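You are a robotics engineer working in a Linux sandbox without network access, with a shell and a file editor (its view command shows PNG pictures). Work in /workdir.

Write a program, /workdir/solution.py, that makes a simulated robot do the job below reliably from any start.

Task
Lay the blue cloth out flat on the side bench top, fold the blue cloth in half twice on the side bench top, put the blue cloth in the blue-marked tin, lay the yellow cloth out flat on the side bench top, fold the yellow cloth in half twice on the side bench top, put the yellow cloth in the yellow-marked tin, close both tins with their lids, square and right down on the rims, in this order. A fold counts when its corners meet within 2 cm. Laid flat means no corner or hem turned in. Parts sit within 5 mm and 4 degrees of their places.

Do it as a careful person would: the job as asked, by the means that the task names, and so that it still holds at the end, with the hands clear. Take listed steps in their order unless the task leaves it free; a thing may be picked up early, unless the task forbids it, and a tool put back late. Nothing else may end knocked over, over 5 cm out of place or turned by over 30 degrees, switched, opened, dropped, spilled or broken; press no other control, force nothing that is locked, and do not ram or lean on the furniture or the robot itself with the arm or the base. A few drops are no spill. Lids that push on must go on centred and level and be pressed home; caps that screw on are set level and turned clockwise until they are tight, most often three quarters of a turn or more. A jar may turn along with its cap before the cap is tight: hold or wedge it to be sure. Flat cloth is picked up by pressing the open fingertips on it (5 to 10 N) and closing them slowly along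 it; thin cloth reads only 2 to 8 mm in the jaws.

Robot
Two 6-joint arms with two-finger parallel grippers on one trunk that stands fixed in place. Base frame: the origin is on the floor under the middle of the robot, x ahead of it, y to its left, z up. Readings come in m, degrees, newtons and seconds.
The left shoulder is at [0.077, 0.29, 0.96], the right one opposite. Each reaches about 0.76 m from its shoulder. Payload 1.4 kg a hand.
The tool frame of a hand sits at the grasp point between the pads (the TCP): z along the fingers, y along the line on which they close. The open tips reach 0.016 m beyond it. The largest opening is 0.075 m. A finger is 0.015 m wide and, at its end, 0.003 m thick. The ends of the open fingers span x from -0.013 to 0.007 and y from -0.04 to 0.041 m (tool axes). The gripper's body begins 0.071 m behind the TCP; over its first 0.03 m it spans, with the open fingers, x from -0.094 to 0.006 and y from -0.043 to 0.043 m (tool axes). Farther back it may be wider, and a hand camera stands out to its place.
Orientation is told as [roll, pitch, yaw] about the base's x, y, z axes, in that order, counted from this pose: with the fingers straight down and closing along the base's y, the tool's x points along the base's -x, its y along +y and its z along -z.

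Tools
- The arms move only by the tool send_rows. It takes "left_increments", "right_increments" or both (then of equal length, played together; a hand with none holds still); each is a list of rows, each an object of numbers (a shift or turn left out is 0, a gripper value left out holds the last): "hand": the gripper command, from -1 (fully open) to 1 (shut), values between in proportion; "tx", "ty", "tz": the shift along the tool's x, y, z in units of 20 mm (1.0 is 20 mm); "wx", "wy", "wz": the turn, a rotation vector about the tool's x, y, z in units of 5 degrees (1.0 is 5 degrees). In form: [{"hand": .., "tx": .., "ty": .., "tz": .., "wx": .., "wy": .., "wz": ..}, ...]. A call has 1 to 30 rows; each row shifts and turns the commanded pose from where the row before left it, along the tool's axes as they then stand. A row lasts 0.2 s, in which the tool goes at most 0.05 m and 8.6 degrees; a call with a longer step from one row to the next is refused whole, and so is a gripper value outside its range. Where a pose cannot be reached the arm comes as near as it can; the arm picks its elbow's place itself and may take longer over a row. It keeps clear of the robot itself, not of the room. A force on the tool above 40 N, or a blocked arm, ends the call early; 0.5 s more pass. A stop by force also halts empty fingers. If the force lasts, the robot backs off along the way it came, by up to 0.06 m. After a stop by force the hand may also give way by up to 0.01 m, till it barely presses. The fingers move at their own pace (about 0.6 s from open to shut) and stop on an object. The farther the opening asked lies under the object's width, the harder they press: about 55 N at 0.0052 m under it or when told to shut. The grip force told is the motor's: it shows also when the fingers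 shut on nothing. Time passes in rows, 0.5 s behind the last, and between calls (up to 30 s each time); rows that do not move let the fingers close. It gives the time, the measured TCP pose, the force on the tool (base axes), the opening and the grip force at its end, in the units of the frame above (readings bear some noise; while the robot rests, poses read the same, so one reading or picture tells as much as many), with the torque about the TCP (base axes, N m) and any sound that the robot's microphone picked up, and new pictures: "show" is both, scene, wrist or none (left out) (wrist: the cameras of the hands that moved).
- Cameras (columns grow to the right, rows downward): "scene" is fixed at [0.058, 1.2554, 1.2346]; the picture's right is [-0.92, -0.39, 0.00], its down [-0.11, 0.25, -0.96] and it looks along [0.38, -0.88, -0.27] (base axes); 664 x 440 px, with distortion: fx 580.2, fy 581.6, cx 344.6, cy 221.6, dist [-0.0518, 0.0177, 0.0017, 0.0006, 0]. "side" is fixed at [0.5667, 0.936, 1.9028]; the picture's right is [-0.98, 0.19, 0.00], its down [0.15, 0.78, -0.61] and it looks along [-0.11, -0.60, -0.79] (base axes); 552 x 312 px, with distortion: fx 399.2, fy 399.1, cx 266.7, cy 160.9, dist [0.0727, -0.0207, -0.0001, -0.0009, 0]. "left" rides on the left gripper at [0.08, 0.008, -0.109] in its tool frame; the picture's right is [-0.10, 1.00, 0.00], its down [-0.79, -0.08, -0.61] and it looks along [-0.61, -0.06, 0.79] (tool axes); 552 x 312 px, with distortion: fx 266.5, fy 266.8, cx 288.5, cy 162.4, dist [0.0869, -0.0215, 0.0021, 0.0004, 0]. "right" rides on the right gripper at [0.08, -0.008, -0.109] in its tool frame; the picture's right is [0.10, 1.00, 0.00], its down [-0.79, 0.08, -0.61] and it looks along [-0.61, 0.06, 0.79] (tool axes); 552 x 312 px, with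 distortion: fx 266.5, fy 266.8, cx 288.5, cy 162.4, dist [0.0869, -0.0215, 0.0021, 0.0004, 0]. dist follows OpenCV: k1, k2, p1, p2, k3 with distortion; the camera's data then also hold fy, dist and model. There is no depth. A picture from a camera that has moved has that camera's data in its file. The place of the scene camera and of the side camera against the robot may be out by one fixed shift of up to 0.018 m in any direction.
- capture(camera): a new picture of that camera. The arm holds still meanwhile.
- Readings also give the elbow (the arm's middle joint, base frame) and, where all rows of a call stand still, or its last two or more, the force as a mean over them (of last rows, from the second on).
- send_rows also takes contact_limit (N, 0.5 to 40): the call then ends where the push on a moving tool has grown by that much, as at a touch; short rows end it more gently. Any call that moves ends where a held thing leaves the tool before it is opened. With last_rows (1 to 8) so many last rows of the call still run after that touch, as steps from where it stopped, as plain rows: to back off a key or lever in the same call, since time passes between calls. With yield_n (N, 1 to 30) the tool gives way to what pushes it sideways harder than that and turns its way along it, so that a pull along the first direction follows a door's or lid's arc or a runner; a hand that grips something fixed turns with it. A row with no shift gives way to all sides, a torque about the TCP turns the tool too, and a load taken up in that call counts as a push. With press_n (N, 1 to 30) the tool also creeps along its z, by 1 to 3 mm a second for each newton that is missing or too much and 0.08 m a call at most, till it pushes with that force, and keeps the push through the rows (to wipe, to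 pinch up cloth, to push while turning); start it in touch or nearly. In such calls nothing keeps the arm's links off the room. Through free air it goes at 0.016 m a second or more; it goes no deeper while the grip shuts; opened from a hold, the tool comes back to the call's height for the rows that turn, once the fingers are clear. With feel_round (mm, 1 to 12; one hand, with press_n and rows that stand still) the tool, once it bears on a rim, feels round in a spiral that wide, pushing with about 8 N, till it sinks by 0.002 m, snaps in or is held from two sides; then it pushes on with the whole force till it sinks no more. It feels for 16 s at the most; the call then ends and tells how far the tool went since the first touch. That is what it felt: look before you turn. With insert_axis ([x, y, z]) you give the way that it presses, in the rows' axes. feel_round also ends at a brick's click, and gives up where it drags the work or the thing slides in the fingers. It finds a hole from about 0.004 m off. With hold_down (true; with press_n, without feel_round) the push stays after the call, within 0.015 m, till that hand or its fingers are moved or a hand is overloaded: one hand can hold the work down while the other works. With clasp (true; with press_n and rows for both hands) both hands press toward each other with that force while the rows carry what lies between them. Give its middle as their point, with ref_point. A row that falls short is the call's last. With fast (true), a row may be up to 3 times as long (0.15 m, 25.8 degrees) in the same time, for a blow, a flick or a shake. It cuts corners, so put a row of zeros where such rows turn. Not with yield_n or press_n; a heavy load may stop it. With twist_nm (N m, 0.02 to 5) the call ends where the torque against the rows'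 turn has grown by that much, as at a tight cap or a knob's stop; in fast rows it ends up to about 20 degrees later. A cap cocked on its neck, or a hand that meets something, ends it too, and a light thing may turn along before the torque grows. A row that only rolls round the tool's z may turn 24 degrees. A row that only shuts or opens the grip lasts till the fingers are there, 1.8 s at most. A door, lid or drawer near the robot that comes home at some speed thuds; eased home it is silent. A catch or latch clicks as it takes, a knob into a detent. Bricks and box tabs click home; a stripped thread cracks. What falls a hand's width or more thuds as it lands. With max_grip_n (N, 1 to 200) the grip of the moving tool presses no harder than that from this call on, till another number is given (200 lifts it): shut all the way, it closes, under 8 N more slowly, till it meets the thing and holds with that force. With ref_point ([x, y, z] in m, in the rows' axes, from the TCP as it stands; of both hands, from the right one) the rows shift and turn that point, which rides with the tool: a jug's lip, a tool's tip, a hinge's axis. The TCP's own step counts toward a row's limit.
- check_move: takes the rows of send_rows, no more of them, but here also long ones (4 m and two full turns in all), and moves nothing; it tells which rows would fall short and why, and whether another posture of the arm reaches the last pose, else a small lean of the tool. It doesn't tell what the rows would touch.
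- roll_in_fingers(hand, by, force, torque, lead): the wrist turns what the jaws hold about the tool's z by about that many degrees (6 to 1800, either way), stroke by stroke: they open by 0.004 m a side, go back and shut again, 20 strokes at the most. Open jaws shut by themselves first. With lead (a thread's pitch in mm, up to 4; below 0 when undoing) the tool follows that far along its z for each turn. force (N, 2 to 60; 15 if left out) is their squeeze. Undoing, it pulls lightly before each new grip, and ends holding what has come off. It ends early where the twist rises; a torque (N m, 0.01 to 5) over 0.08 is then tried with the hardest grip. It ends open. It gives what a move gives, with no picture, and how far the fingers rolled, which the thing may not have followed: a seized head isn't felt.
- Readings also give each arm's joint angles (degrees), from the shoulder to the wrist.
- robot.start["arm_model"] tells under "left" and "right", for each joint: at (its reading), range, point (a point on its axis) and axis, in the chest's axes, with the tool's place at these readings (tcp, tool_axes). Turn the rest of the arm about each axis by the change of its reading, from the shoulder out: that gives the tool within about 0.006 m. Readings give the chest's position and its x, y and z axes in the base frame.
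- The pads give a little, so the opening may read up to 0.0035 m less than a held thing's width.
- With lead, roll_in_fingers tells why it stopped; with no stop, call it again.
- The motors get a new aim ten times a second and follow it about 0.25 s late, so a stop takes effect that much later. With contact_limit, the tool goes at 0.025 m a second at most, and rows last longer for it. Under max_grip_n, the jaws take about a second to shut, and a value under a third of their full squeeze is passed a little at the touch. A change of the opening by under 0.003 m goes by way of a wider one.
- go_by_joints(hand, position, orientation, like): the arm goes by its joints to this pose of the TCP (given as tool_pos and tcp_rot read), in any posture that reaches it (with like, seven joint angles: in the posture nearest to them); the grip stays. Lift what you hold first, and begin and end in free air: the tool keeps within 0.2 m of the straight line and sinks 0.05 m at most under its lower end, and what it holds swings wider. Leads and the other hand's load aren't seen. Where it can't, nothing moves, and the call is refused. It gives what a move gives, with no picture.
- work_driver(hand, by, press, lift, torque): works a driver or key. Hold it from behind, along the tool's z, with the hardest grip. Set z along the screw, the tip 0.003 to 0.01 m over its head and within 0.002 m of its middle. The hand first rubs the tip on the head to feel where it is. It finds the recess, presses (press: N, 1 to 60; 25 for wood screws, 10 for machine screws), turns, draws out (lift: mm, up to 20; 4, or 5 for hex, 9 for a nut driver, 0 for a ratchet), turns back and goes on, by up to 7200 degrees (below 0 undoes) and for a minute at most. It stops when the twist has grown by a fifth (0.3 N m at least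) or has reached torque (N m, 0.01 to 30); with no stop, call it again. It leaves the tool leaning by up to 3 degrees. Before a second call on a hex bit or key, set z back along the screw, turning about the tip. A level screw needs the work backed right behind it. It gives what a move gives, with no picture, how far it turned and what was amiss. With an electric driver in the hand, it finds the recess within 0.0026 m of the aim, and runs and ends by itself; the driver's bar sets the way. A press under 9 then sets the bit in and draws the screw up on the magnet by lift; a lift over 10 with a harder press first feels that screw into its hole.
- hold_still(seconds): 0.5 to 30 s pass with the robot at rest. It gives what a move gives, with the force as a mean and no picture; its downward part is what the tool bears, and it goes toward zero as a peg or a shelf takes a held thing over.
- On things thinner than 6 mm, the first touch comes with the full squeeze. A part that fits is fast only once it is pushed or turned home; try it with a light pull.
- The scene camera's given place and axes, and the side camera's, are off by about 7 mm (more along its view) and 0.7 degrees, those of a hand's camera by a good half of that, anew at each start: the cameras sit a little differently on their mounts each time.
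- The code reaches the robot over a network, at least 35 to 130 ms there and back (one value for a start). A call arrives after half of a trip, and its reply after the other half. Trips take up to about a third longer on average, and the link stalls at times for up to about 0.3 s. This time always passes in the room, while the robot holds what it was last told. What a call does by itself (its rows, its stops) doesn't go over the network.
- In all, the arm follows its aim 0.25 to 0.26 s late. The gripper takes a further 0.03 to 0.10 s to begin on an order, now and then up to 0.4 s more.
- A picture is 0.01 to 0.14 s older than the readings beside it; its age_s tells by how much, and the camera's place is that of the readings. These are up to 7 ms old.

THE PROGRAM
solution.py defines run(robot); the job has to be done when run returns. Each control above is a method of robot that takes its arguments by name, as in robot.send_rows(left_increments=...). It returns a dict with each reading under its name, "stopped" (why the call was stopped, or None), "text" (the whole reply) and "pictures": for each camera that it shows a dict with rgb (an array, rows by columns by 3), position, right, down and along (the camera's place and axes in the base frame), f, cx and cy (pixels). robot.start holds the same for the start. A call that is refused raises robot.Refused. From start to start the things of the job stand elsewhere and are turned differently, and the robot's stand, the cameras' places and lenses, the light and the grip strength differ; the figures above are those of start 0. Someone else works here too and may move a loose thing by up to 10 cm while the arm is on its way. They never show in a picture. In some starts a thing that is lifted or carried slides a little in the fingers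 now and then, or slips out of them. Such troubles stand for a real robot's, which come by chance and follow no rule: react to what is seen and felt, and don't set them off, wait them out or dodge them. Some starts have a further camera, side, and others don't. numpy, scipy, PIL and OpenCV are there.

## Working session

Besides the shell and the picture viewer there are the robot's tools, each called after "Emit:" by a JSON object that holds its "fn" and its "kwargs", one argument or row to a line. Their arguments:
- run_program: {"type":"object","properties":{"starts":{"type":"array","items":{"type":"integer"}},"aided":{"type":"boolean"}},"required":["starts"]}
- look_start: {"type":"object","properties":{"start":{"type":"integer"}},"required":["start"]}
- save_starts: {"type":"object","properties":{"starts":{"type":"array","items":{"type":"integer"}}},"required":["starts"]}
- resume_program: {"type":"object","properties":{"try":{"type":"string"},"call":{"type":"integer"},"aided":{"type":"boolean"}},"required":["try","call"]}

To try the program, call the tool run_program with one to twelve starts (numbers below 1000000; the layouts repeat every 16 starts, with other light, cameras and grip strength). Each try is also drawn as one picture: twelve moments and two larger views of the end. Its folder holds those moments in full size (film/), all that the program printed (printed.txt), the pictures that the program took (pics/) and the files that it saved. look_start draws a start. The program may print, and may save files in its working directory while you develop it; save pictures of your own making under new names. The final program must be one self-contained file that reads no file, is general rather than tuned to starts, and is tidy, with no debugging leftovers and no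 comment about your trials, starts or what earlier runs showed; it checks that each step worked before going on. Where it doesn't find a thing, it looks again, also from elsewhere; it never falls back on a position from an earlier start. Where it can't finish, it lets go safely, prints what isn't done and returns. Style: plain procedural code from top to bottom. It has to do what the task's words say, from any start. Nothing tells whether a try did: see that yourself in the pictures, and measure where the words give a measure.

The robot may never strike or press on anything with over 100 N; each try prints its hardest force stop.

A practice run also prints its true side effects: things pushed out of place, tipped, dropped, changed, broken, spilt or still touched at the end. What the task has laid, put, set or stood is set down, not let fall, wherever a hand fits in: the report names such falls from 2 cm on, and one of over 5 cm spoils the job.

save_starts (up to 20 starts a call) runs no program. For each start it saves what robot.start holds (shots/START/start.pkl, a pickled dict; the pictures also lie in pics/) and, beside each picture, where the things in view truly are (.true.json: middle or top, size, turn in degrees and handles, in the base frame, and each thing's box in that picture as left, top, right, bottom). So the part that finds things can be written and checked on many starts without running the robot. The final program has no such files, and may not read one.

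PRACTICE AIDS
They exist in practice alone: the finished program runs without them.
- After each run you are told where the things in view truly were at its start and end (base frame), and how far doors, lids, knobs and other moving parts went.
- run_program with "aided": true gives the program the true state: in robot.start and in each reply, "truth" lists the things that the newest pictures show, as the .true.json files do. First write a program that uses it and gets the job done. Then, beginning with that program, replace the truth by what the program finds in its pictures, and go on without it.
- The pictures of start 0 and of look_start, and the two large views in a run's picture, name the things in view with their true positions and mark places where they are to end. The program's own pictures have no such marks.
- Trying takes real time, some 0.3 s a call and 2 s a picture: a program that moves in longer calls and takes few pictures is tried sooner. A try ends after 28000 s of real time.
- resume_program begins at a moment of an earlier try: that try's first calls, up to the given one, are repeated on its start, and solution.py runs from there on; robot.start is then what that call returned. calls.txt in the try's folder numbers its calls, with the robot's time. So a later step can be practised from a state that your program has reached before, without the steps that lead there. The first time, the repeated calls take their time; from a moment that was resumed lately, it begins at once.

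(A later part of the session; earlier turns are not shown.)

```bash
cd /workdir/dev; cat p4_hold.py; cat p8_run.py; cat x_all.py; cat x_f2.py
```

```text
# ---------------------------------------------------------------- pinching cloth

STACK = {0: 0, 2: 0.0012, 4: 0.002}  # the height of so many layers under a fingertip
PINCH_GAP = 0.042
PLAIN_PINCH = dict(gap=PINCH_GAP, layers=0, tilt=0, rock=False, margin=0.012, hover=0.018, push=8.0)


def clear_of_tins(pose):
    centres, radii = ball_centres(pose), HAND_BALLS[:, 3]
    low = centres[:, 2] - radii < STATE["bench_z"] + TIN_HEIGHT + 0.005
    return not in_tins(centres[low], radii[low] + 0.005).any()


def has_room(hand, pose, allowance=0.0):
    return leeway(hand, pose) > -allowance * 2 and clearance({hand: pose}) > ARM_ROOM - allowance and clear_of_tins(pose)


def closing_pose(grip, part, height=0.0):
    """The pose when the jaws have shut by this part.

    Two fingers on the cloth close evenly and pinch up its top layer. In a scoop the inner finger
    stays and pins all layers, and the hand tilts to keep the outer one on the bench, under their hems.
    """
    outer, inner = grip["bite"]
    gap = distance(outer, inner) * (1 - part)
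    tilt = min(np.arctan2(STACK[grip["layers"]], gap), 6 * DEG)
    middle = inner + (outer - inner) * (1 - part * bool(grip["layers"])) / 2
    return leant(tip_pose(middle, height + np.sin(tilt) * gap / 2, grip["rotation"]), tilt + grip["tilt"], heading(inner - outer))


def find_bite(grip, mask):
    """The places (outer, inner) of the two fingertips nearest to the grip's target, or None."""
    points, target = grip["points"], grip["target"]
    across = toward(grip["yaw"] + np.pi / 2)
    if grip["layers"]:
        strip = (points[mask & (np.abs(cross(points - target, across)) < 0.008)] - target) @ across
        if len(strip) < 600:
            return None
        way = -np.sign(strip.mean())
        edge = target + way * across * np.percentile(way * strip, 99)
        return edge + way * across * 0.012, edge - way * across * (grip["gap"] - 0.003)
    depth = ndimage.distance_transform_edt(mask) * MAP_STEP
    rows, columns = np.round(across * grip["gap"] / 2 / MAP_STEP).astype(int)
    room = np.minimum(np.roll(depth, (rows, columns), (0, 1)), np.roll(depth, (-rows, -columns), (0, 1)))
    spot = points.reshape(-1, 2)[np.where(room >= grip["margin"], np.linalg.norm(points - target, axis=2), 1).argmin()]
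    if distance(spot, target) > 0.025 + grip["gap"] / 2:
        return None
    return sorted([spot + across * grip["gap"] / 2, spot - across * grip["gap"] / 2], key=lambda tip: distance(tip, target))


def make_grip(hand, shape, target, yaw, lean=0, **details):
    """A pinch with this yaw next to the target, or None; a scoop, if layers are given.

    It leans by as nearly this many degrees as the hand can. Its margin is from the cloth's edge to a fingertip.
    """
    row, column = np.round((target - shape["points"][0, 0]) / MAP_STEP).astype(int)
    half = int(2.4 * details.get("gap", PINCH_GAP) / MAP_STEP)
    near = np.s_[max(row - half, 0):row + half, max(column - half, 0):column + half]
    grip = dict(PLAIN_PINCH, points=shape["points"][near], mask=shape["mask"][near], target=target, yaw=yaw) | details
    grip["bite"] = find_bite(grip, grip["mask"])
    if grip["bite"] is None or in_tins(np.array(grip["bite"]), 0.022).any():
        return None
    for angle in sorted(range(-21, 43, 3), key=lambda angle: abs(angle - lean)):
        grip.update(rotation=attitude(yaw, angle * DEG), cost=abs(angle * DEG) + distance(grip["bite"][0], target) / 0.02)
        poses = closing_pose(grip, 1), closing_pose(grip, 0, 0.04)
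        if all(leeway(hand, pose) > DEG for pose in poses) and clear_of_tins(poses[0]):
            return grip
    return None


def find_grips(hand, shape, target, gap):
    """All ways for the hand to pinch the cloth next to the target."""
    yaws = heading(target - ARMS[hand]["base"][:2]) + np.arange(-105, 106, 15) * DEG
    return [grip for yaw in yaws if (grip := make_grip(hand, shape, target, yaw, gap=gap))]


def opening(hand):
    return STATE["reply"][hand + "_finger_gap"]


def holds(hand):
    return opening(hand) > 0.0004


def follow_edge(hand, colour, grip):
    """Look, and shift the grip's target and mask to where the cloth's edge shows now; tell whether it was found."""
    view, level = look(hand), np.dstack([grip["points"], np.full(grip["mask"].shape, STATE["bench_z"] + 0.001)])
    own, bare = (sample(view, mask, level) > 0.5 for mask in cloth_and_ground(view, colour))
    off = np.linalg.norm(grip["points"] - grip["target"], axis=2)
    if grip["mask"][off < 0.025].all():
        return (bare & shrunk(grip["mask"], 15)).sum() < 300
    seen = (own * 0.6 - bare) * np.exp(-(off / 0.03) ** 2)
    area = np.pad(grip["mask"] * 2.0 - 1, 35, mode="edge")
    score = cv2.matchTemplate(area.astype(np.float32), seen.astype(np.float32), cv2.TM_CCORR) / (np.abs(seen).sum() + 30)
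    shifts = 35 - np.indices(score.shape)
    best = (score - 0.004 * np.hypot(*shifts)).argmax()
    shift = shifts.reshape(2, -1)[:, best]
    print("   follow", shift, "%.2f" % score.flat[best])  #DEV
    mask = ndimage.shift(grip["mask"], shift, order=0, mode="nearest")
    grip.update(target=grip["target"] + shift * MAP_STEP, mask=grown(mask, 15) & ~bare & (mask | own))
    return score.flat[best] > 0.45


def fit_bite(hand, grip, planned):
    """Put the bite at the grip's target, or nearer to the planned place if the hand has no room there; tell whether it fits."""
    for part in (0, 0.3, 0.6, 1):
        bite = find_bite(dict(grip, target=grip["target"] + (planned - grip["target"]) * part), grip["mask"])
        for lean in (0, 4, -4, 8, 12) if bite else ():
            option = dict(grip, bite=bite, rotation=leant((UP, grip["rotation"]), lean * DEG, grip["yaw"])[1])
            if all(has_room(hand, closing_pose(option, 0, height), 0.006) for height in (0, 0.03)):
                grip.update(option)
                return True
    return False


def approach(hand, colour, grip):
    """Look at the place from close by and bring the open fingertips just over it."""
    rotation, spot = grip["rotation"], np.mean(grip["bite"], axis=0)
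    lookouts = [within_reach(hand, tip_pose(spot - back * toward(grip["yaw"]), 0.058, rotation)) for back in (0.03, 0.015, 0)]
    lookout = next((pose for pose in lookouts if has_room(hand, pose)), lookouts[-1])
    if not (travel({hand: within_reach(hand, tip_pose(spot, 0.08, rotation))}, gaps={hand: OPEN}) and move({hand: lookout}, rest=2)):
        return False
    found = follow_edge(hand, colour, grip)
    if not (found and fit_bite(hand, grip, spot)):
        print("the cloth isn't where it was seen", found, find_bite(grip, grip["mask"]) is not None)  #DEV
        rise([hand], CLEAR)
        return False
    high, low = closing_pose(grip, 0, 0.05), closing_pose(grip, 0, grip["hover"])
    play({hand: straight(aimed(hand), high, 2) + straight(high, low, 3)}, gaps={hand: distance(*grip["bite"])}, rest=2)
    settle({hand: low}, 0.0015)
    return not cut_short()


def rock(grips, push):
    """Rock the pressing hands from one fingertip on to the other, and tilt them so that both bear; in a scoop the inner one bears more."""
    def tilt(*angles):
        return play({hand: [closing_pose(dict(grip, tilt=grip["tilt"] + angle * DEG), 0) for angle in angles]
                     for hand, grip in grips.items()}, push=push, rest=2, free=False)

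    heights = []
    for angles in ((-1.5, -3.5, -3.5, -2.7), (-1, 1, 2.7)):
        if not tilt(*angles):
            return False
        heights.append({hand: tip_of(measured(hand))[2] for hand in grips})
        [print("rock", hand, fingers(hand, grip["bite"][1], unit(grip["bite"][1] - grip["bite"][0]))) for hand, grip in grips.items()]  #DEV
    for hand, grip in grips.items():
        grip["tilt"] += (heights[0][hand] - heights[1][hand]) / distance(*grip["bite"]) - 0.3 * DEG * bool(grip["layers"])
        print("NOTE tilt %.1f" % (grip["tilt"] / DEG))  #DEV
    done = tilt(1, -0.8, -0.8, 0)  #DEV
    [print("rock", hand, fingers(hand, grip["bite"][1], unit(grip["bite"][1] - grip["bite"][0]))) for hand, grip in grips.items()]; return done  #DEV
    return tilt(1, -0.8, -0.8, 0)


def shut_on(grips):
    """Press the fingertips down and shut them slowly; return the hands that got nothing, open and lifted again."""
    push = max(grip["push"] for grip in grips.values())
    slants = {hand: 0.25 * unit(grip["bite"][1] - grip["bite"][0]) for hand, grip in grips.items() if grip["layers"]}
    widths = {hand: distance(*grip["bite"]) for hand, grip in grips.items()}
    steps = int(min(widths.values()) / 0.0035)  # the jaws don't follow shorter ones
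    parts = np.delete(np.linspace(0, 1, steps + 1), -2).repeat(2)
    for attempt in range(10):  # a ply that slides in the closing jaws ends the call
        count, level = 1 if attempt else 5, attempt or not all(grip["rock"] for grip in grips.values())
        done = play({hand: straight(aimed(hand), closing_pose(grip, parts[0]), count) for hand, grip in grips.items()},
                    push=[0] * count + [push / 2, push], rest=3, free=False) and (level or rock(grips, push))
        paths = {hand: [closing_pose(grip, part) for part in parts] for hand, grip in grips.items()}
        done = done and play(paths, {hand: widths[hand] * (1 - parts) for hand in grips}, push, slants, rest=2, free=False)
        if done or "left the tool" not in cut_short():
            break
        for hand in grips:
            ARMS[hand]["gap"] = opening(hand)
        parts = parts[parts >= min([1] + [1 - (opening(hand) - 0.003) / widths[hand] for hand in grips])]
    [DEV(hand, grips[hand]) for hand in grips]  #DEV
    done = done and move({hand: here(hand, 0.01) for hand in grips}, stride=0.005, rest=3)
    for hand, grip in list(grips.items()) * 3:
        if done and grip["layers"] and opening(hand) > 0.005:  # cloth that lies flat between the tips wedges them
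            print("wedged", opening(hand), STATE["reply"][hand + "_gripper_force"])  #DEV
            play({hand: paths[hand][-1:] * 5 + [closing_pose(grip, 1, 0.009)]},
                 {hand: [0] * 2 + [0.016] * 7 + [0.012, 0.008, 0.004, 0]}, rest=10, free=False)
    missed = [hand for hand in grips if not (done and holds(hand))]
    if missed:
        move({hand: closing_pose(grips[hand], 1, 0.012) for hand in missed}, gaps={hand: PINCH_GAP for hand in missed}, rest=2)
        rise(missed, 0.06, stride=0.02)
    return missed


def pinch(colour, grips, tries=3):
    """Pinch the cloth with one hand or with both at once, trying again with a wider bite where it fails."""
    missed = list(grips)
    for _ in range(tries):
        if not all(approach(hand, colour, grips[hand]) for hand in missed):
            return False
        missed = shut_on({hand: grips[hand] for hand in missed})
        if not missed:
            return all(holds(hand) for hand in grips)
        for hand in missed:
            grips[hand]["gap"] += 0.007
    return False


def release(shifts, gap=PINCH_GAP, push=0.0):
    """Open the fingers while the hands shift, which smooths the pinched cloth out."""
    play({hand: [aimed(hand)] * 2 + straight(aimed(hand), (aimed(hand)[0] + np.r_[shift, 0], aimed(hand)[1]), 10)
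          for hand, shift in shifts.items()},
         gaps={hand: np.r_[0, np.linspace(0, gap, 10)] for hand in shifts}, push=[push / 2, push], rest=1, free=False)


def carry(route, stride=0.025, free=False, **options):
    """Move the hands in step through a list of their poses; tell whether they still hold cloth."""
    paths = {hand: [] for hand in route[0]}
    last = {hand: aimed(hand) for hand in paths}
    for goals in map(apart, route):
        count = max(steps_between(last[hand], goals[hand], stride) for hand in paths)
        for poses in zip(*(straight(last[hand], goals[hand], count) for hand in paths)):
            for hand, pose in apart(dict(zip(paths, poses))).items():
                paths[hand].append(pose)
        last = goals
    return play(paths, free=free, **options) and all(holds(hand) for hand in paths)


def here(hand, height, shift=0.0):
    """The hand's present pose, with the fingertips at this height and shifted."""
    return tip_pose(tip_of(aimed(hand))[:2] + shift, height, aimed(hand)[1])


def work_spot(colour, depth=CLOTH, wanted=0.02):
    """The middle of a place for cloth of this depth: near the robot, between the tins and the other cloth."""
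    x = max(STATE["near"] + 0.04 + depth / 2, ARMS["left"]["base"][0] + 0.345)
    lowest = max(tin[1] for tin in STATE["tins"].values()) + TIN / 2 + CLOTH / 2 + 0.045
    y = max(wanted, lowest + 0.035)
    for other, outline in STATE["cloths"].items():
        beside = outline[np.abs(outline[:, 0] - x) < depth / 2 + 0.04]
        if other != colour and len(beside):
            y = min(y, beside[:, 1].min() - CLOTH / 2 - 0.04)
    return np.array([x, max(y, lowest)])


def set_down(colour):
    """Lower cloth that the hands may still hold on to the free part of the bench and let go."""
    shut = [hand for hand in HANDS if ARMS[hand]["gap"] == 0]
    if not shut:
        return
    tips = np.array([tip_of(measured(hand)) for hand in shut])
    if any(holds(hand) for hand in shut):
        if tips[:, 2].max() > STATE["bench_z"] + 0.1:
            shift = work_spot(colour) - tips[:, :2].mean(0)
            carry([{hand: here(hand, 0.22, shift) for hand in shut}])
        carry([{hand: here(hand, 0.02) for hand in shut}])
    release({hand: np.zeros(2) for hand in shut})
    rise(shut, 0.08, stride=0.02)


# ---------------------------------------------------------------- holding an edge with both hands

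def jaws(grip):
    """Where the fingertips meet."""
    return tip_of(closing_pose(grip, 1))[:2]


def tilted_away(hand, grips):
    """The pose in which a hand that holds its grip leaves room for the other one, whose place it has dragged closer; or None."""
    grip, other = grips[hand], grips[OTHER[hand]]
    between = unit(jaws(other) - jaws(grip))
    for spare, lean, way in itertools.product((0.02, 0.003), range(0, 57, 8), (heading(between), -SIDE[hand] * np.pi / 2)):
        pose = within_reach(hand, leant(closing_pose(grip, 1, 0.006), lean * DEG, way))
        if leeway(hand, pose) > 0 and clear_of_tins(pose) and all(
                clearance({hand: pose, OTHER[hand]: tip_pose(jaws(other) - between * 0.022, height, other["rotation"])}) > ARM_ROOM + spare
                for height in (0, 0.04, 0.08)):
            return pose
    return None


def plan_hold(shape, edges, gap):
    """The best grips on the two ends of one of the edges (cost, end, end, shortfall), or None.

    The edge is to be turned to run along y. Then the hands have the plan's rotations, and the edge
    faces along x (way +1) or against it (way -1). Jaws that close along the corners' diagonals leave the fewest waves.
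    """
    options, known = [], {}
    for cost, first, last, shortfall in edges:
        for ends, shift in (((first, last), shortfall / 2), ((last, first), -shortfall / 2)):
            twist = wrap(np.pi / 2 - heading(ends[0] - ends[1]))
            way = 1 if cross(ends[0] - ends[1], shape["middle"] - ends[1]) > 0 else -1
            if abs(twist) > 115 * DEG:
                continue
            keys = [(hand, *end) for hand, end in zip(HANDS, ends)]
            for key in set(keys) - set(known):
                known[key] = find_grips(key[0], shape, np.array(key[1:]), gap)
            for pair in itertools.product(*(known[key] for key in keys)):
                wanted = np.array([grip["yaw"] + twist for grip in pair])
                yaws = np.clip(wanted, -55 * DEG, 55 * DEG)
                effort = (2 * abs(wanted - yaws) + 1.2 * abs(yaws - np.array([-45, 45]) * way * DEG)).sum()
                options.append(dict(cost=cost + (effort + sum(grip["cost"] for grip in pair) + abs(twist)) / 2,
                                    grips=dict(zip(HANDS, pair)), yaws=yaws, way=way, shift=shift))
    for plan in sorted(options, key=lambda plan: plan["cost"])[:400]:
        for first in sorted(HANDS, key=lambda hand: -distance(jaws(plan["grips"][hand]), ARMS[hand]["base"])):
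            if pose := tilted_away(first, plan["grips"]):
                return dict(plan, first=first, waiting=pose, line=toward(np.pi / 2), rotations=dict(zip(HANDS, map(attitude, plan["yaws"]))))
    return None


def pinch_both(colour, plan):
    """Pinch with both hands at once, or one after the other where they are too close for that."""
    grips, first = plan["grips"], plan["first"]
    if all(clearance({hand: closing_pose(grip, 0, 0.018 if hand == first else height) for hand, grip in grips.items()})
           > ARM_ROOM + 0.016 for height in (0.018, 0.08)):
        return pinch(colour, {hand: grips[hand] for hand in (first, OTHER[first])})
    return pinch(colour, {first: grips[first]}) and carry([{first: plan["waiting"]}]) and pinch(colour, {OTHER[first]: grips[OTHER[first]]})


def span():
    return distance(*(tip_of(measured(hand)) for hand in HANDS))


def edge_at(plan, middle, height):
    """Poses of the hands that hold the edge along the plan's line, with its middle there."""
    return {hand: tip_pose(middle + SIDE[hand] * plan["line"] * plan["width"] / 2, height, plan["rotations"][hand]) for hand in HANDS}


def hang(plan, middle, height):
    """Lift the pinched edge to this place, turn it to run along the plan's line and pull it taut."""
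    plan["width"] = span()
    first, last = {hand: here(hand, 0.05) for hand in HANDS}, edge_at(plan, middle + overhang(plan), height)
    route = [first]
    for k, poses in enumerate(zip(*(straight(first[hand], last[hand], 4) for hand in HANDS))):
        left, right = (tip_of(pose)[:2] for pose in poses)
        route.append({hand: tip_pose((left + right) / 2 + SIDE[hand] * unit(left - right) * plan["width"] / 2,
                                     max(height * (0.55, 0.8, 0.95, 1)[k], 0.13), pose[1]) for hand, pose in zip(HANDS, poses)})
    if not carry(route, rest=3):
        return False
    while plan["width"] < 1.3 * CLOTH and span() > plan["width"] - 0.01:
        plan["width"] += 0.013
        if not carry([edge_at(plan, middle + overhang(plan), height)], stride=0.004, rest=2):
            return False
    print("taut at %.3f of %.3f" % (span(), plan["width"]))  #DEV
    plan["width"] = span() + 0.004
    return True


def overhang(plan):
    """The shift that keeps a long held edge away from the tins."""
    return np.array([0, max(plan["width"] - CLOTH, 0) / 2])


def slip_off(shifts):
    """Open the fingers just above the cloth, so that scooped hems unfold, and draw the hands outward and up."""
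    move({hand: here(hand, 0.014, shift * 0.3) for hand, shift in shifts.items()}, gaps={hand: 0.022 for hand in shifts},
         stride=0.004, rest=2, free=False)
    move({hand: within_reach(hand, here(hand, 0.035, shift * 0.7)) for hand, shift in shifts.items()}, stride=0.01, free=False)
    rise(shifts, 0.08)


# ---------------------------------------------------------------- the job

def do_job():
    """Do the steps in their order; return what is left undone."""
    if not calibrate():
        return ["anything: the tins and the bench top weren't recognised"]
    frame_fix(STATE["robot"])  #DEV
    find_bench(STATE["survey"])
    park(["right"])
    for colour in COLOURS:
        STATE["colour"] = colour  #DEV
        for _ in range(3):
            if colour not in STATE["cloths"]:
                search_bench()
        if not (colour in STATE["cloths"] and put_away(colour)):
            return [f"folding and putting away the {each} cloth" for each in COLOURS[COLOURS.index(colour):]] + ["closing the tins"]
    park(["left"])
    return [f"closing the {colour}-marked tin" for colour in COLOURS[::-1] if not close_tin(colour)]


def run(robot):
    set_up(robot)
    undone = do_job()
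    set_down(None)
    park()
    print("not done: " + "; ".join(undone) if undone else "all steps done")

LIMIT=1500
def OVER(): return STATE['reply']['time']>LIMIT

def OVER(): return False
V=dict(stow=1)
def run(robot):
    V.update(variant()); restore(robot,V['at']); shape=STATE['shape']; colour=STATE['colour']; rep('start')
    if not second_fold(colour,shape): return
    if V['stow']:
        shape=survey_cloth(colour); STATE['shape']=shape; fold_fault(shape,2); mark('two')
        if stow(colour,shape): views_of('right',around(STATE['tins'][colour],0.08),2,True)
```

```bash
cd /workdir/dev; cat p1_arm.py; cat rec.py
```

```text
"""Lay out two cloths, fold each twice, put each in its tin and close the tins.

A pose is (position, rotation matrix) of a tool in the base frame. Lengths are in
metres and angles in radians.
"""
import itertools

import cv2
import numpy as np
from scipy import ndimage
from scipy.optimize import least_squares
from scipy.spatial.transform import Rotation

DEG = np.pi / 180
HANDS = ("left", "right")
OTHER = {"left": "right", "right": "left"}
SIDE = {"left": 1, "right": -1}
COLOURS = ("blue", "yellow")
UP = np.array([0.0, 0.0, 1.0])
FINGERS_DOWN = np.diag([-1.0, 1.0, -1.0])
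OPEN = 0.075
TIP = np.array([0.002, 0.0, 0.014])  # between the fingertips, tool frame

# Joints: heading, shoulder, elbow, wrist pitch, wrist swing, roll.
JOINT_LOW = np.array([-140, -60, 42, -70, -84, -113]) * DEG  # a straighter elbow follows badly
JOINT_HIGH = np.array([140, 112, 155, 99, 84, 113]) * DEG
JOINT_FRICTION = np.array([0.25, 1.3, 0.85, 0.6, 0.65, 0.65]) * DEG
JOINT_PLAY = np.array([0.16, 0.08, 0.03, 0.03, 0.12, 0.15]) * DEG
JOINT_SAG = 0.07 * DEG  # per N m
JOINT_STIFFNESS = np.array([80, 80, 80, 12, 12, 12])  # N m per radian

# Balls (tool x, y, z, radius) that enclose a gripper with its camera.
HAND_BALLS = np.array([[-0.004, 0, 0.0, 0.016], [-0.03, 0.028, -0.046, 0.014], [-0.03, -0.028, -0.046, 0.014],
                       [-0.084, 0.034, -0.072, 0.013], [-0.084, -0.034, -0.072, 0.013],
                       [-0.003, 0.036, -0.084, 0.012], [-0.003, -0.036, -0.084, 0.012], [-0.044, 0, -0.09, 0.035],
                       [-0.042, 0, -0.14, 0.033], [0.085, 0, -0.117, 0.018], [0.035, 0, -0.119, 0.012]])
ARM_ROOM = 0.028  # to be kept between the arms
CLEAR = 0.09  # a tool this high over the bench passes over all that is on it

ARMS = {}   # per hand: geometry, calibration and the state of its command
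STATE = {}  # the robot, its last reply and what is known of the bench


# ---------------------------------------------------------------- geometry

def turn(vector):
    return cv2.Rodrigues(np.asarray(vector, float))[0]


def turn_of(matrix):
    return Rotation.from_matrix(matrix).as_rotvec()


def unit(vector):
    return vector / max(np.linalg.norm(vector), 1e-9)


def distance(a, b):
    return float(np.linalg.norm(np.asarray(a)[:2] - np.asarray(b)[:2]))


def heading(vector):
    return float(np.arctan2(vector[1], vector[0]))


def toward(angle):
    return np.array([np.cos(angle), np.sin(angle)])


def wrap(angle, period=2 * np.pi):
    return (angle + period / 2) % period - period / 2


def above(point, height):
    """The point at this height over the bench top."""
    return np.array([point[0], point[1], STATE["bench_z"] + height])


def attitude(yaw, lean=0.0, lean_to=None):
    """Tool rotation: the camera faces yaw and the fingers point lean off the vertical toward lean_to."""
    lean_to = yaw if lean_to is None else lean_to
    return turn(lean * np.array([np.sin(lean_to), -np.cos(lean_to), 0])) @ turn(yaw * UP) @ FINGERS_DOWN


def yaw_of(rotation):
    return wrap(heading(rotation[:, 1]) - np.pi / 2)


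def tip_pose(spot, height, rotation):
    return above(spot, height) - rotation @ TIP, rotation


def tip_of(pose):
    return pose[0] + pose[1] @ TIP


def leant(pose, lean, lean_to):
    """The pose tilted about its fingertips, so that the fingers point more toward lean_to."""
    rotation = turn(lean * np.array([np.sin(lean_to), -np.cos(lean_to), 0])) @ pose[1]
    return tip_of(pose) - rotation @ TIP, rotation


# ---------------------------------------------------------------- arm model

def read_pose(reply, hand):
    rotation = Rotation.from_euler("xyz", reply[hand + "_tcp_rot"], degrees=True).as_matrix()
    return np.array(reply[hand + "_tool_pos"]), rotation @ FINGERS_DOWN


def set_up(robot):
    STATE.clear()
    STATE.update(robot=robot, reply=robot.start, bench_z=robot.start["chest position"][2] - 0.23, far=np.inf,
                 tins={}, lids={}, closed=[], cloths={}, chance=np.random.default_rng(0))
    for hand in HANDS:
        model = robot.start["arm_model"][hand]
        point, axis = np.array(model["point"]), np.array(model["axis"])
        wrist = point[5] + axis[5] * ((point[6] - point[5]) @ axis[5])
        ARMS[hand] = dict(
            base=np.r_[point[0][:2], point[1][2]] + robot.start["chest position"],
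            links=[distance(point[1], point[0]), np.linalg.norm(point[3] - point[1]),
                   np.linalg.norm(point[4] - point[3]), np.linalg.norm(wrist - point[4])],
            tcp=np.array(model["tool_axes"]) @ (model["tcp"] - wrist),
            offset=np.zeros(6), shift=np.zeros(3), lens_shift=np.zeros(3), lens_turn=np.zeros(3),
            command=read_pose(robot.start, hand), bias=np.zeros(6), going=np.zeros(6), gap=OPEN, adrift=False)
        ARMS[hand]["joints"] = solve(hand, ARMS[hand]["command"])


def chain(hand, joints):
    """Places of shoulder, elbow and both wrist joints, and the tool's pose, of the ideal arm."""
    arm = ARMS[hand]
    frame = turn(joints[0] * UP)
    places = [arm["base"] + frame[:, 0] * arm["links"][0]]
    for k in (1, 2, 3):
        frame = frame @ turn([0, joints[k], 0])
        places.append(places[-1] + frame[:, 2] * arm["links"][k])
    frame = frame @ turn([joints[4], 0, 0]) @ turn(joints[5] * UP)
    return np.array(places), (places[-1] + frame @ arm["tcp"], frame)


def solve(hand, pose):
    """Joint angles of the ideal arm for a pose; the elbow is straight where the pose is too far."""
    arm = ARMS[hand]
    out, upper, fore, drop = arm["links"]
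    wrist = pose[0] - pose[1] @ arm["tcp"] - arm["base"]
    local = turn(-heading(wrist) * UP) @ pose[1]
    pitch = np.arctan2(local[0, 2], local[2, 2]) % (2 * np.pi)
    r, z = np.hypot(wrist[0], wrist[1]) - out - drop * np.sin(pitch), wrist[2] - drop * np.cos(pitch)
    bend = np.arccos(np.clip((r * r + z * z - upper ** 2 - fore ** 2) / (2 * upper * fore), -1, 1))
    lift = np.arctan2(r, z) - np.arctan2(fore * np.sin(bend), upper + fore * np.cos(bend))
    return np.array([heading(wrist), lift, bend, pitch - lift - bend,
                     -np.arcsin(np.clip(local[1, 2], -1, 1)), np.arctan2(local[1, 0], local[1, 1])])


def give(hand, joints, force):
    """How far the joints give when the fingertips push with this force."""
    tips = [tip_of(chain(hand, joints + 0.001 * step)[1]) for step in np.vstack([np.zeros(6), np.eye(6)])]
    return (np.array(tips[1:]) - tips[0]) @ force / 0.001 / JOINT_STIFFNESS


def sag(hand, joints):
    """How far the pitch joints give under the arm's own weight."""
    reach = np.array(ARMS[hand]["links"][1:]) * np.sin(np.cumsum(joints[1:4])) * [31, 19, 23]
    return JOINT_SAG * np.r_[0, np.cumsum(reach[::-1])[::-1], 0, 0]


def true_pose(hand, joints, going):
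    """Where the tool really is at these joint readings, by the calibration."""
    arm = ARMS[hand]
    position, rotation = chain(hand, joints + arm["offset"] + sag(hand, joints) - JOINT_PLAY * going)[1]
    return position + arm["shift"], rotation


def joints_for(hand, pose):
    """The joint readings at which the tool really is at this pose."""
    joints = solve(hand, (pose[0] - ARMS[hand]["shift"], pose[1])) - ARMS[hand]["offset"]
    return joints - sag(hand, joints)


def measured(hand):
    return true_pose(hand, solve(hand, read_pose(STATE["reply"], hand)), ARMS[hand]["going"])


def aimed(hand):
    """The pose that the next path starts from: the measured one, or the aim of a tool that presses."""
    return true_pose(hand, ARMS[hand]["joints"], ARMS[hand]["going"])


def ball_centres(pose):
    return pose[0] + HAND_BALLS[:, :3] @ pose[1].T


def leeway(hand, pose):
    """The smallest angle by which the joints stay in range and the gripper off the trunk, wall and bench."""
    joints = joints_for(hand, pose)
    x, y, z = (ball_centres(chain(hand, joints)[1]) - ARMS[hand]["base"]).T
    plate = np.hypot(np.maximum(x - 0.124, 0), np.maximum(np.abs(z + 0.138) - 0.036, 0))
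    foot = np.sqrt(x * x + y * y + np.maximum(z, 0) ** 2) - 0.075
    x, _, z = ball_centres(pose).T
    bench = np.r_[1, z[1:] - min(STATE["bench_z"], z[0] - 0.012)]
    room = np.min([plate, foot, STATE["far"] - x, bench] - HAND_BALLS[:, 3])
    return min((joints - JOINT_LOW).min(), (JOINT_HIGH - joints).min(), room / 0.35)


def balls(hand, pose):
    """Centres and radii of balls that enclose the gripper, wrist and forearm."""
    places = chain(hand, solve(hand, pose))[0]
    motor = places[3] + np.r_[unit((places[3] - places[0])[:2]) * 0.05, 0]
    centres = np.vstack([ball_centres(pose), motor, places[3], places[2],
                         0.7 * places[2] + 0.3 * places[1], 0.4 * places[2] + 0.6 * places[1], places[1]])
    return centres, np.r_[HAND_BALLS[:, 3], 0.04, 0.035, 0.05, 0.055, 0.04, 0.065]


def clearance(poses):
    """The room between the two arms; a hand that is not named stays where it is."""
    (a, ra), (b, rb) = (balls(hand, poses.get(hand) or aimed(hand)) for hand in HANDS)
    return (np.linalg.norm(a[:, None] - b, axis=2) - ra[:, None] - rb).min()


# ---------------------------------------------------------------- motion

def steps_between(a, b, stride, swing=6 * DEG):
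    return int(np.ceil(max(np.linalg.norm(b[0] - a[0]) / stride, np.linalg.norm(turn_of(a[1].T @ b[1])) / swing, 1)))


def straight(a, b, count):
    """count poses from a (left out) to b."""
    swing = turn_of(a[1].T @ b[1])
    return [(a[0] + (b[0] - a[0]) * k / count, a[1] @ turn(swing * k / count)) for k in range(1, count + 1)]


def command_for(hand, pose, force):
    """The command that takes the tool on to pose and pushes with the force there; every joint is led by its friction."""
    arm = ARMS[hand]
    joints = joints_for(hand, pose)
    change = joints + JOINT_PLAY * arm["going"] - arm["joints"]
    arm["going"] = np.clip(arm["going"] + change / (0.12 * DEG), -1, 1)
    arm["joints"] = joints + JOINT_PLAY * arm["going"]
    led = arm["joints"] + arm["bias"] + JOINT_FRICTION * arm["going"]
    if force.any():
        led += give(hand, joints, force)
    return chain(hand, np.clip(led, JOINT_LOW - np.array([2, 2, 25, 2, 2, 2]) * DEG, JOINT_HIGH + 2 * DEG))[1]


def row_to(hand, command, gap):
    position, rotation = ARMS[hand]["command"]
    values = np.r_[rotation.T @ (command[0] - position) / 0.02, turn_of(rotation.T @ command[1]) / (5 * DEG),
                   np.clip(1 - 2 * gap / OPEN, -1, 1)]
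    ARMS[hand].update(command=command, gap=gap)
    return dict(zip(("tx", "ty", "tz", "wx", "wy", "wz", "hand"), map(float, values.round(6))))


def cut_short():
    """Why the last call didn't take the tools to their aims, or None."""
    return STATE["reply"]["stopped"] or ("out of reach" if "out of reach" in STATE["reply"]["text"] else None)


def take_reading(hand):
    """Learn how far the resting arm lies off its command; start afresh if the command was cut short."""
    arm = ARMS[hand]
    pose = read_pose(STATE["reply"], hand)
    arm["joints"] = solve(hand, pose)
    arm["bias"] = solve(hand, arm["command"]) - arm["joints"] - JOINT_FRICTION * arm["going"]
    if cut_short() or np.abs(arm["bias"]).max() > 6 * DEG:
        arm.update(command=pose, bias=np.zeros(6), going=np.zeros(6), adrift=True)


def item(values, k):
    values = np.atleast_1d(values)
    return values[min(k, len(values) - 1)]


def play(paths, gaps=None, push=0, slants=None, rest=0, free=True, **options):
    """Run the hands along paths of poses, one pose a row.

    Each hand's gap, and the downward push in newtons, is one value or one for each pose.
    A hand's slant is the sideways force (x, y) for each newton of push.
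    free says that nothing holds the tools back at the end. Returns False if the robot stopped early.
    """
    count = max(len(path) for path in paths.values())
    rows = {hand: [] for hand in paths}
    for k in range(count + rest):
        commands = {hand: command_for(hand, path[min(k, len(path) - 1)], item(push, k) * np.r_[(slants or {}).get(hand, [0, 0]), -1])
                    for hand, path in paths.items()}
        parts = max(steps_between(ARMS[hand]["command"], commands[hand], 0.049, 8.4 * DEG) for hand in paths)
        for hand in paths:
            gap = item((gaps or {}).get(hand, ARMS[hand]["gap"]), k)
            for part in straight(ARMS[hand]["command"], commands[hand], parts):
                rows[hand].append(row_to(hand, part, gap))
    for first in range(0, len(next(iter(rows.values()))), 30):
        batch = {hand + "_increments": rows[hand][first:first + 30] for hand in paths}
        STATE["reply"] = STATE["robot"].send_rows(**batch, **options)
        if cut_short():
            print("move cut short:", cut_short())  #DEV
            break
    if free or cut_short():
        for hand in HANDS if STATE["reply"]["stopped"] else paths:  # a stop halts both arms
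            take_reading(hand)
    return not cut_short()


def move(goals, stride=0.035, **options):
    """Move the tools in straight lines; they arrive together."""
    count = max(steps_between(aimed(hand), goal, stride) for hand, goal in goals.items())
    return play({hand: straight(aimed(hand), goal, count) for hand, goal in goals.items()}, **options)


def settle(goals, within=0.001):
    """Correct what friction has left of the way to the goals."""
    for _ in range(3):
        off = {hand: goal for hand, goal in goals.items() if steps_between(measured(hand), goal, within, within * 8) > 1}
        if not off:
            break
        move(off, rest=2)


def rise(hands, height, **options):
    """Lift the tools straight up to at least this height over the bench, leaning as the wrists need it."""
    goals = {}
    for hand in hands:
        position, rotation = measured(hand)
        if position[2] < STATE["bench_z"] + height - 0.005:
            goals[hand] = within_reach(hand, (above(position, height), rotation))
    return move(goals, **options) if goals else True


def within_reach(hand, pose):
    """The pose, leant toward or away from the shoulder as far as is needed to reach it."""
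    tried = []
    for lean in sorted(range(-40, 80, 2), key=abs):
        option = leant(pose, lean * DEG, heading(pose[0] - ARMS[hand]["base"]))
        tried.append((leeway(hand, option), option))
        if tried[-1][0] > DEG:
            break
    return max(tried, key=lambda each: each[0])[1]


def apart(poses):
    """The poses within reach; two hands lean away from each other as far as they need to."""
    way = heading(tip_of(poses["right"]) - tip_of(poses["left"])) if len(poses) == 2 else 0
    for lean in np.arange(0, 45, 3) * DEG:
        option = {hand: within_reach(hand, leant(pose, SIDE[hand] * lean, way)) for hand, pose in poses.items()}
        if len(poses) == 1 or clearance(option) > ARM_ROOM:
            break
    return option


def joint_path(hand, goal):
    """Poses along an even turn of all joints to goal, kept above the lower of its two ends."""
    first, last = joints_for(hand, aimed(hand)), joints_for(hand, goal)
< truncated lines 350-487 >
...,o[2]*1e3,i[:2]@inward*1e3,i[2]*1e3,F[:2]@inward,F[2],T[:2]@[inward[1],-inward[0]])
def LREP(tag,grip,colour=None):
    lid=composed(measured('right'),inverse(grip)); T={}
    for cam in ('right','left'):
        STATE['robot'].capture(camera=cam)
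        for t in REC['truth'] or []: T.setdefault(t['name'],[]).append(t)
        if 'square tin lid' in T and 'strapped tin pair' in T: break
    if 'square tin lid' not in T: return print(tag,'no truth')
    t=min(T['square tin lid'],key=lambda t:distance(mine(t['centre']),lid[0])); c=lid[0]+lid[1][:,2]*.0175-above([0,0],0); r=STATE['reply']
    s='%s true-mine %s yaw %.1f tilt %s gap %.1f F %s'%(tag,np.round((mine(t['centre'])-c)*1e3),wrap(t['yaw']*DEG+heading(STATE['fix'][0][:,0])-heading(lid[1][:,0]),np.pi/2)/DEG,t['tilt'],r['right_finger_gap']*1e3,np.round(r['right_contact_force']))
    if colour and 'strapped tin pair' in T:
        p=T['strapped tin pair'][0]; q=np.array(p['centre'][:2])+toward(p['yaw']*DEG+np.pi/2)*(.091 if colour=='yellow' else -.091)
        s+=' | off tin %s z %.0f yaw %.0f pair %s %s'%(np.round((t['centre'][:2]-q)*1e3),(t['centre'][2]-.7475)*1e3,wrap(t['yaw']-p['yaw'],90),p['centre'][:2],p['yaw'])
    print(s)
def restore_at(robot,run,n):
    d=pickle.load(open(f'/workdir/runs/{run}/data.pkl','rb')); ARMS.update(d['ARMS']); STATE.update(d['STATE'],robot=robot,reply=robot.start,tried=[]); REC.update(base=n,resumed=True)
    k=n-d.get('base',0)
    while 'left_tool_pos' not in d['calls'][k-1]['out']: k-=1
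    STATE['reply']=dict(d['calls'][k-1]['out'],text='')
    for h in HANDS: ARMS[h].update(command=d['calls'][k-1]['cmd'][h],going=np.zeros(6),gap=OPEN,adrift=False); take_reading(h)
    t=truth(STATE['colour']+' cloth'); c=mine(t['own_corners'])[:,:2]; STATE['cloths'][STATE['colour']]=around(c.mean(0),0.15)
def EAR(tag):
    n=STATE['colour']+' cloth'; t=truth(n,cam='scene',tag='ear '+tag) or truth(n)
    if not t: return
    c=mine(t['own_corners'])*1e3; k=1 if c[1,0]<c[3,0] else 3
    print(' ear',tag,'x %.0f z %.0f diag %.0f'%(c[k,0]-STATE['near']*1e3,c[k,2],np.linalg.norm(c[1]-c[3])),'lag',[round((tip_of(measured(h))-tip_of(aimed(h)))[0]*1e3) for h in HANDS])
```

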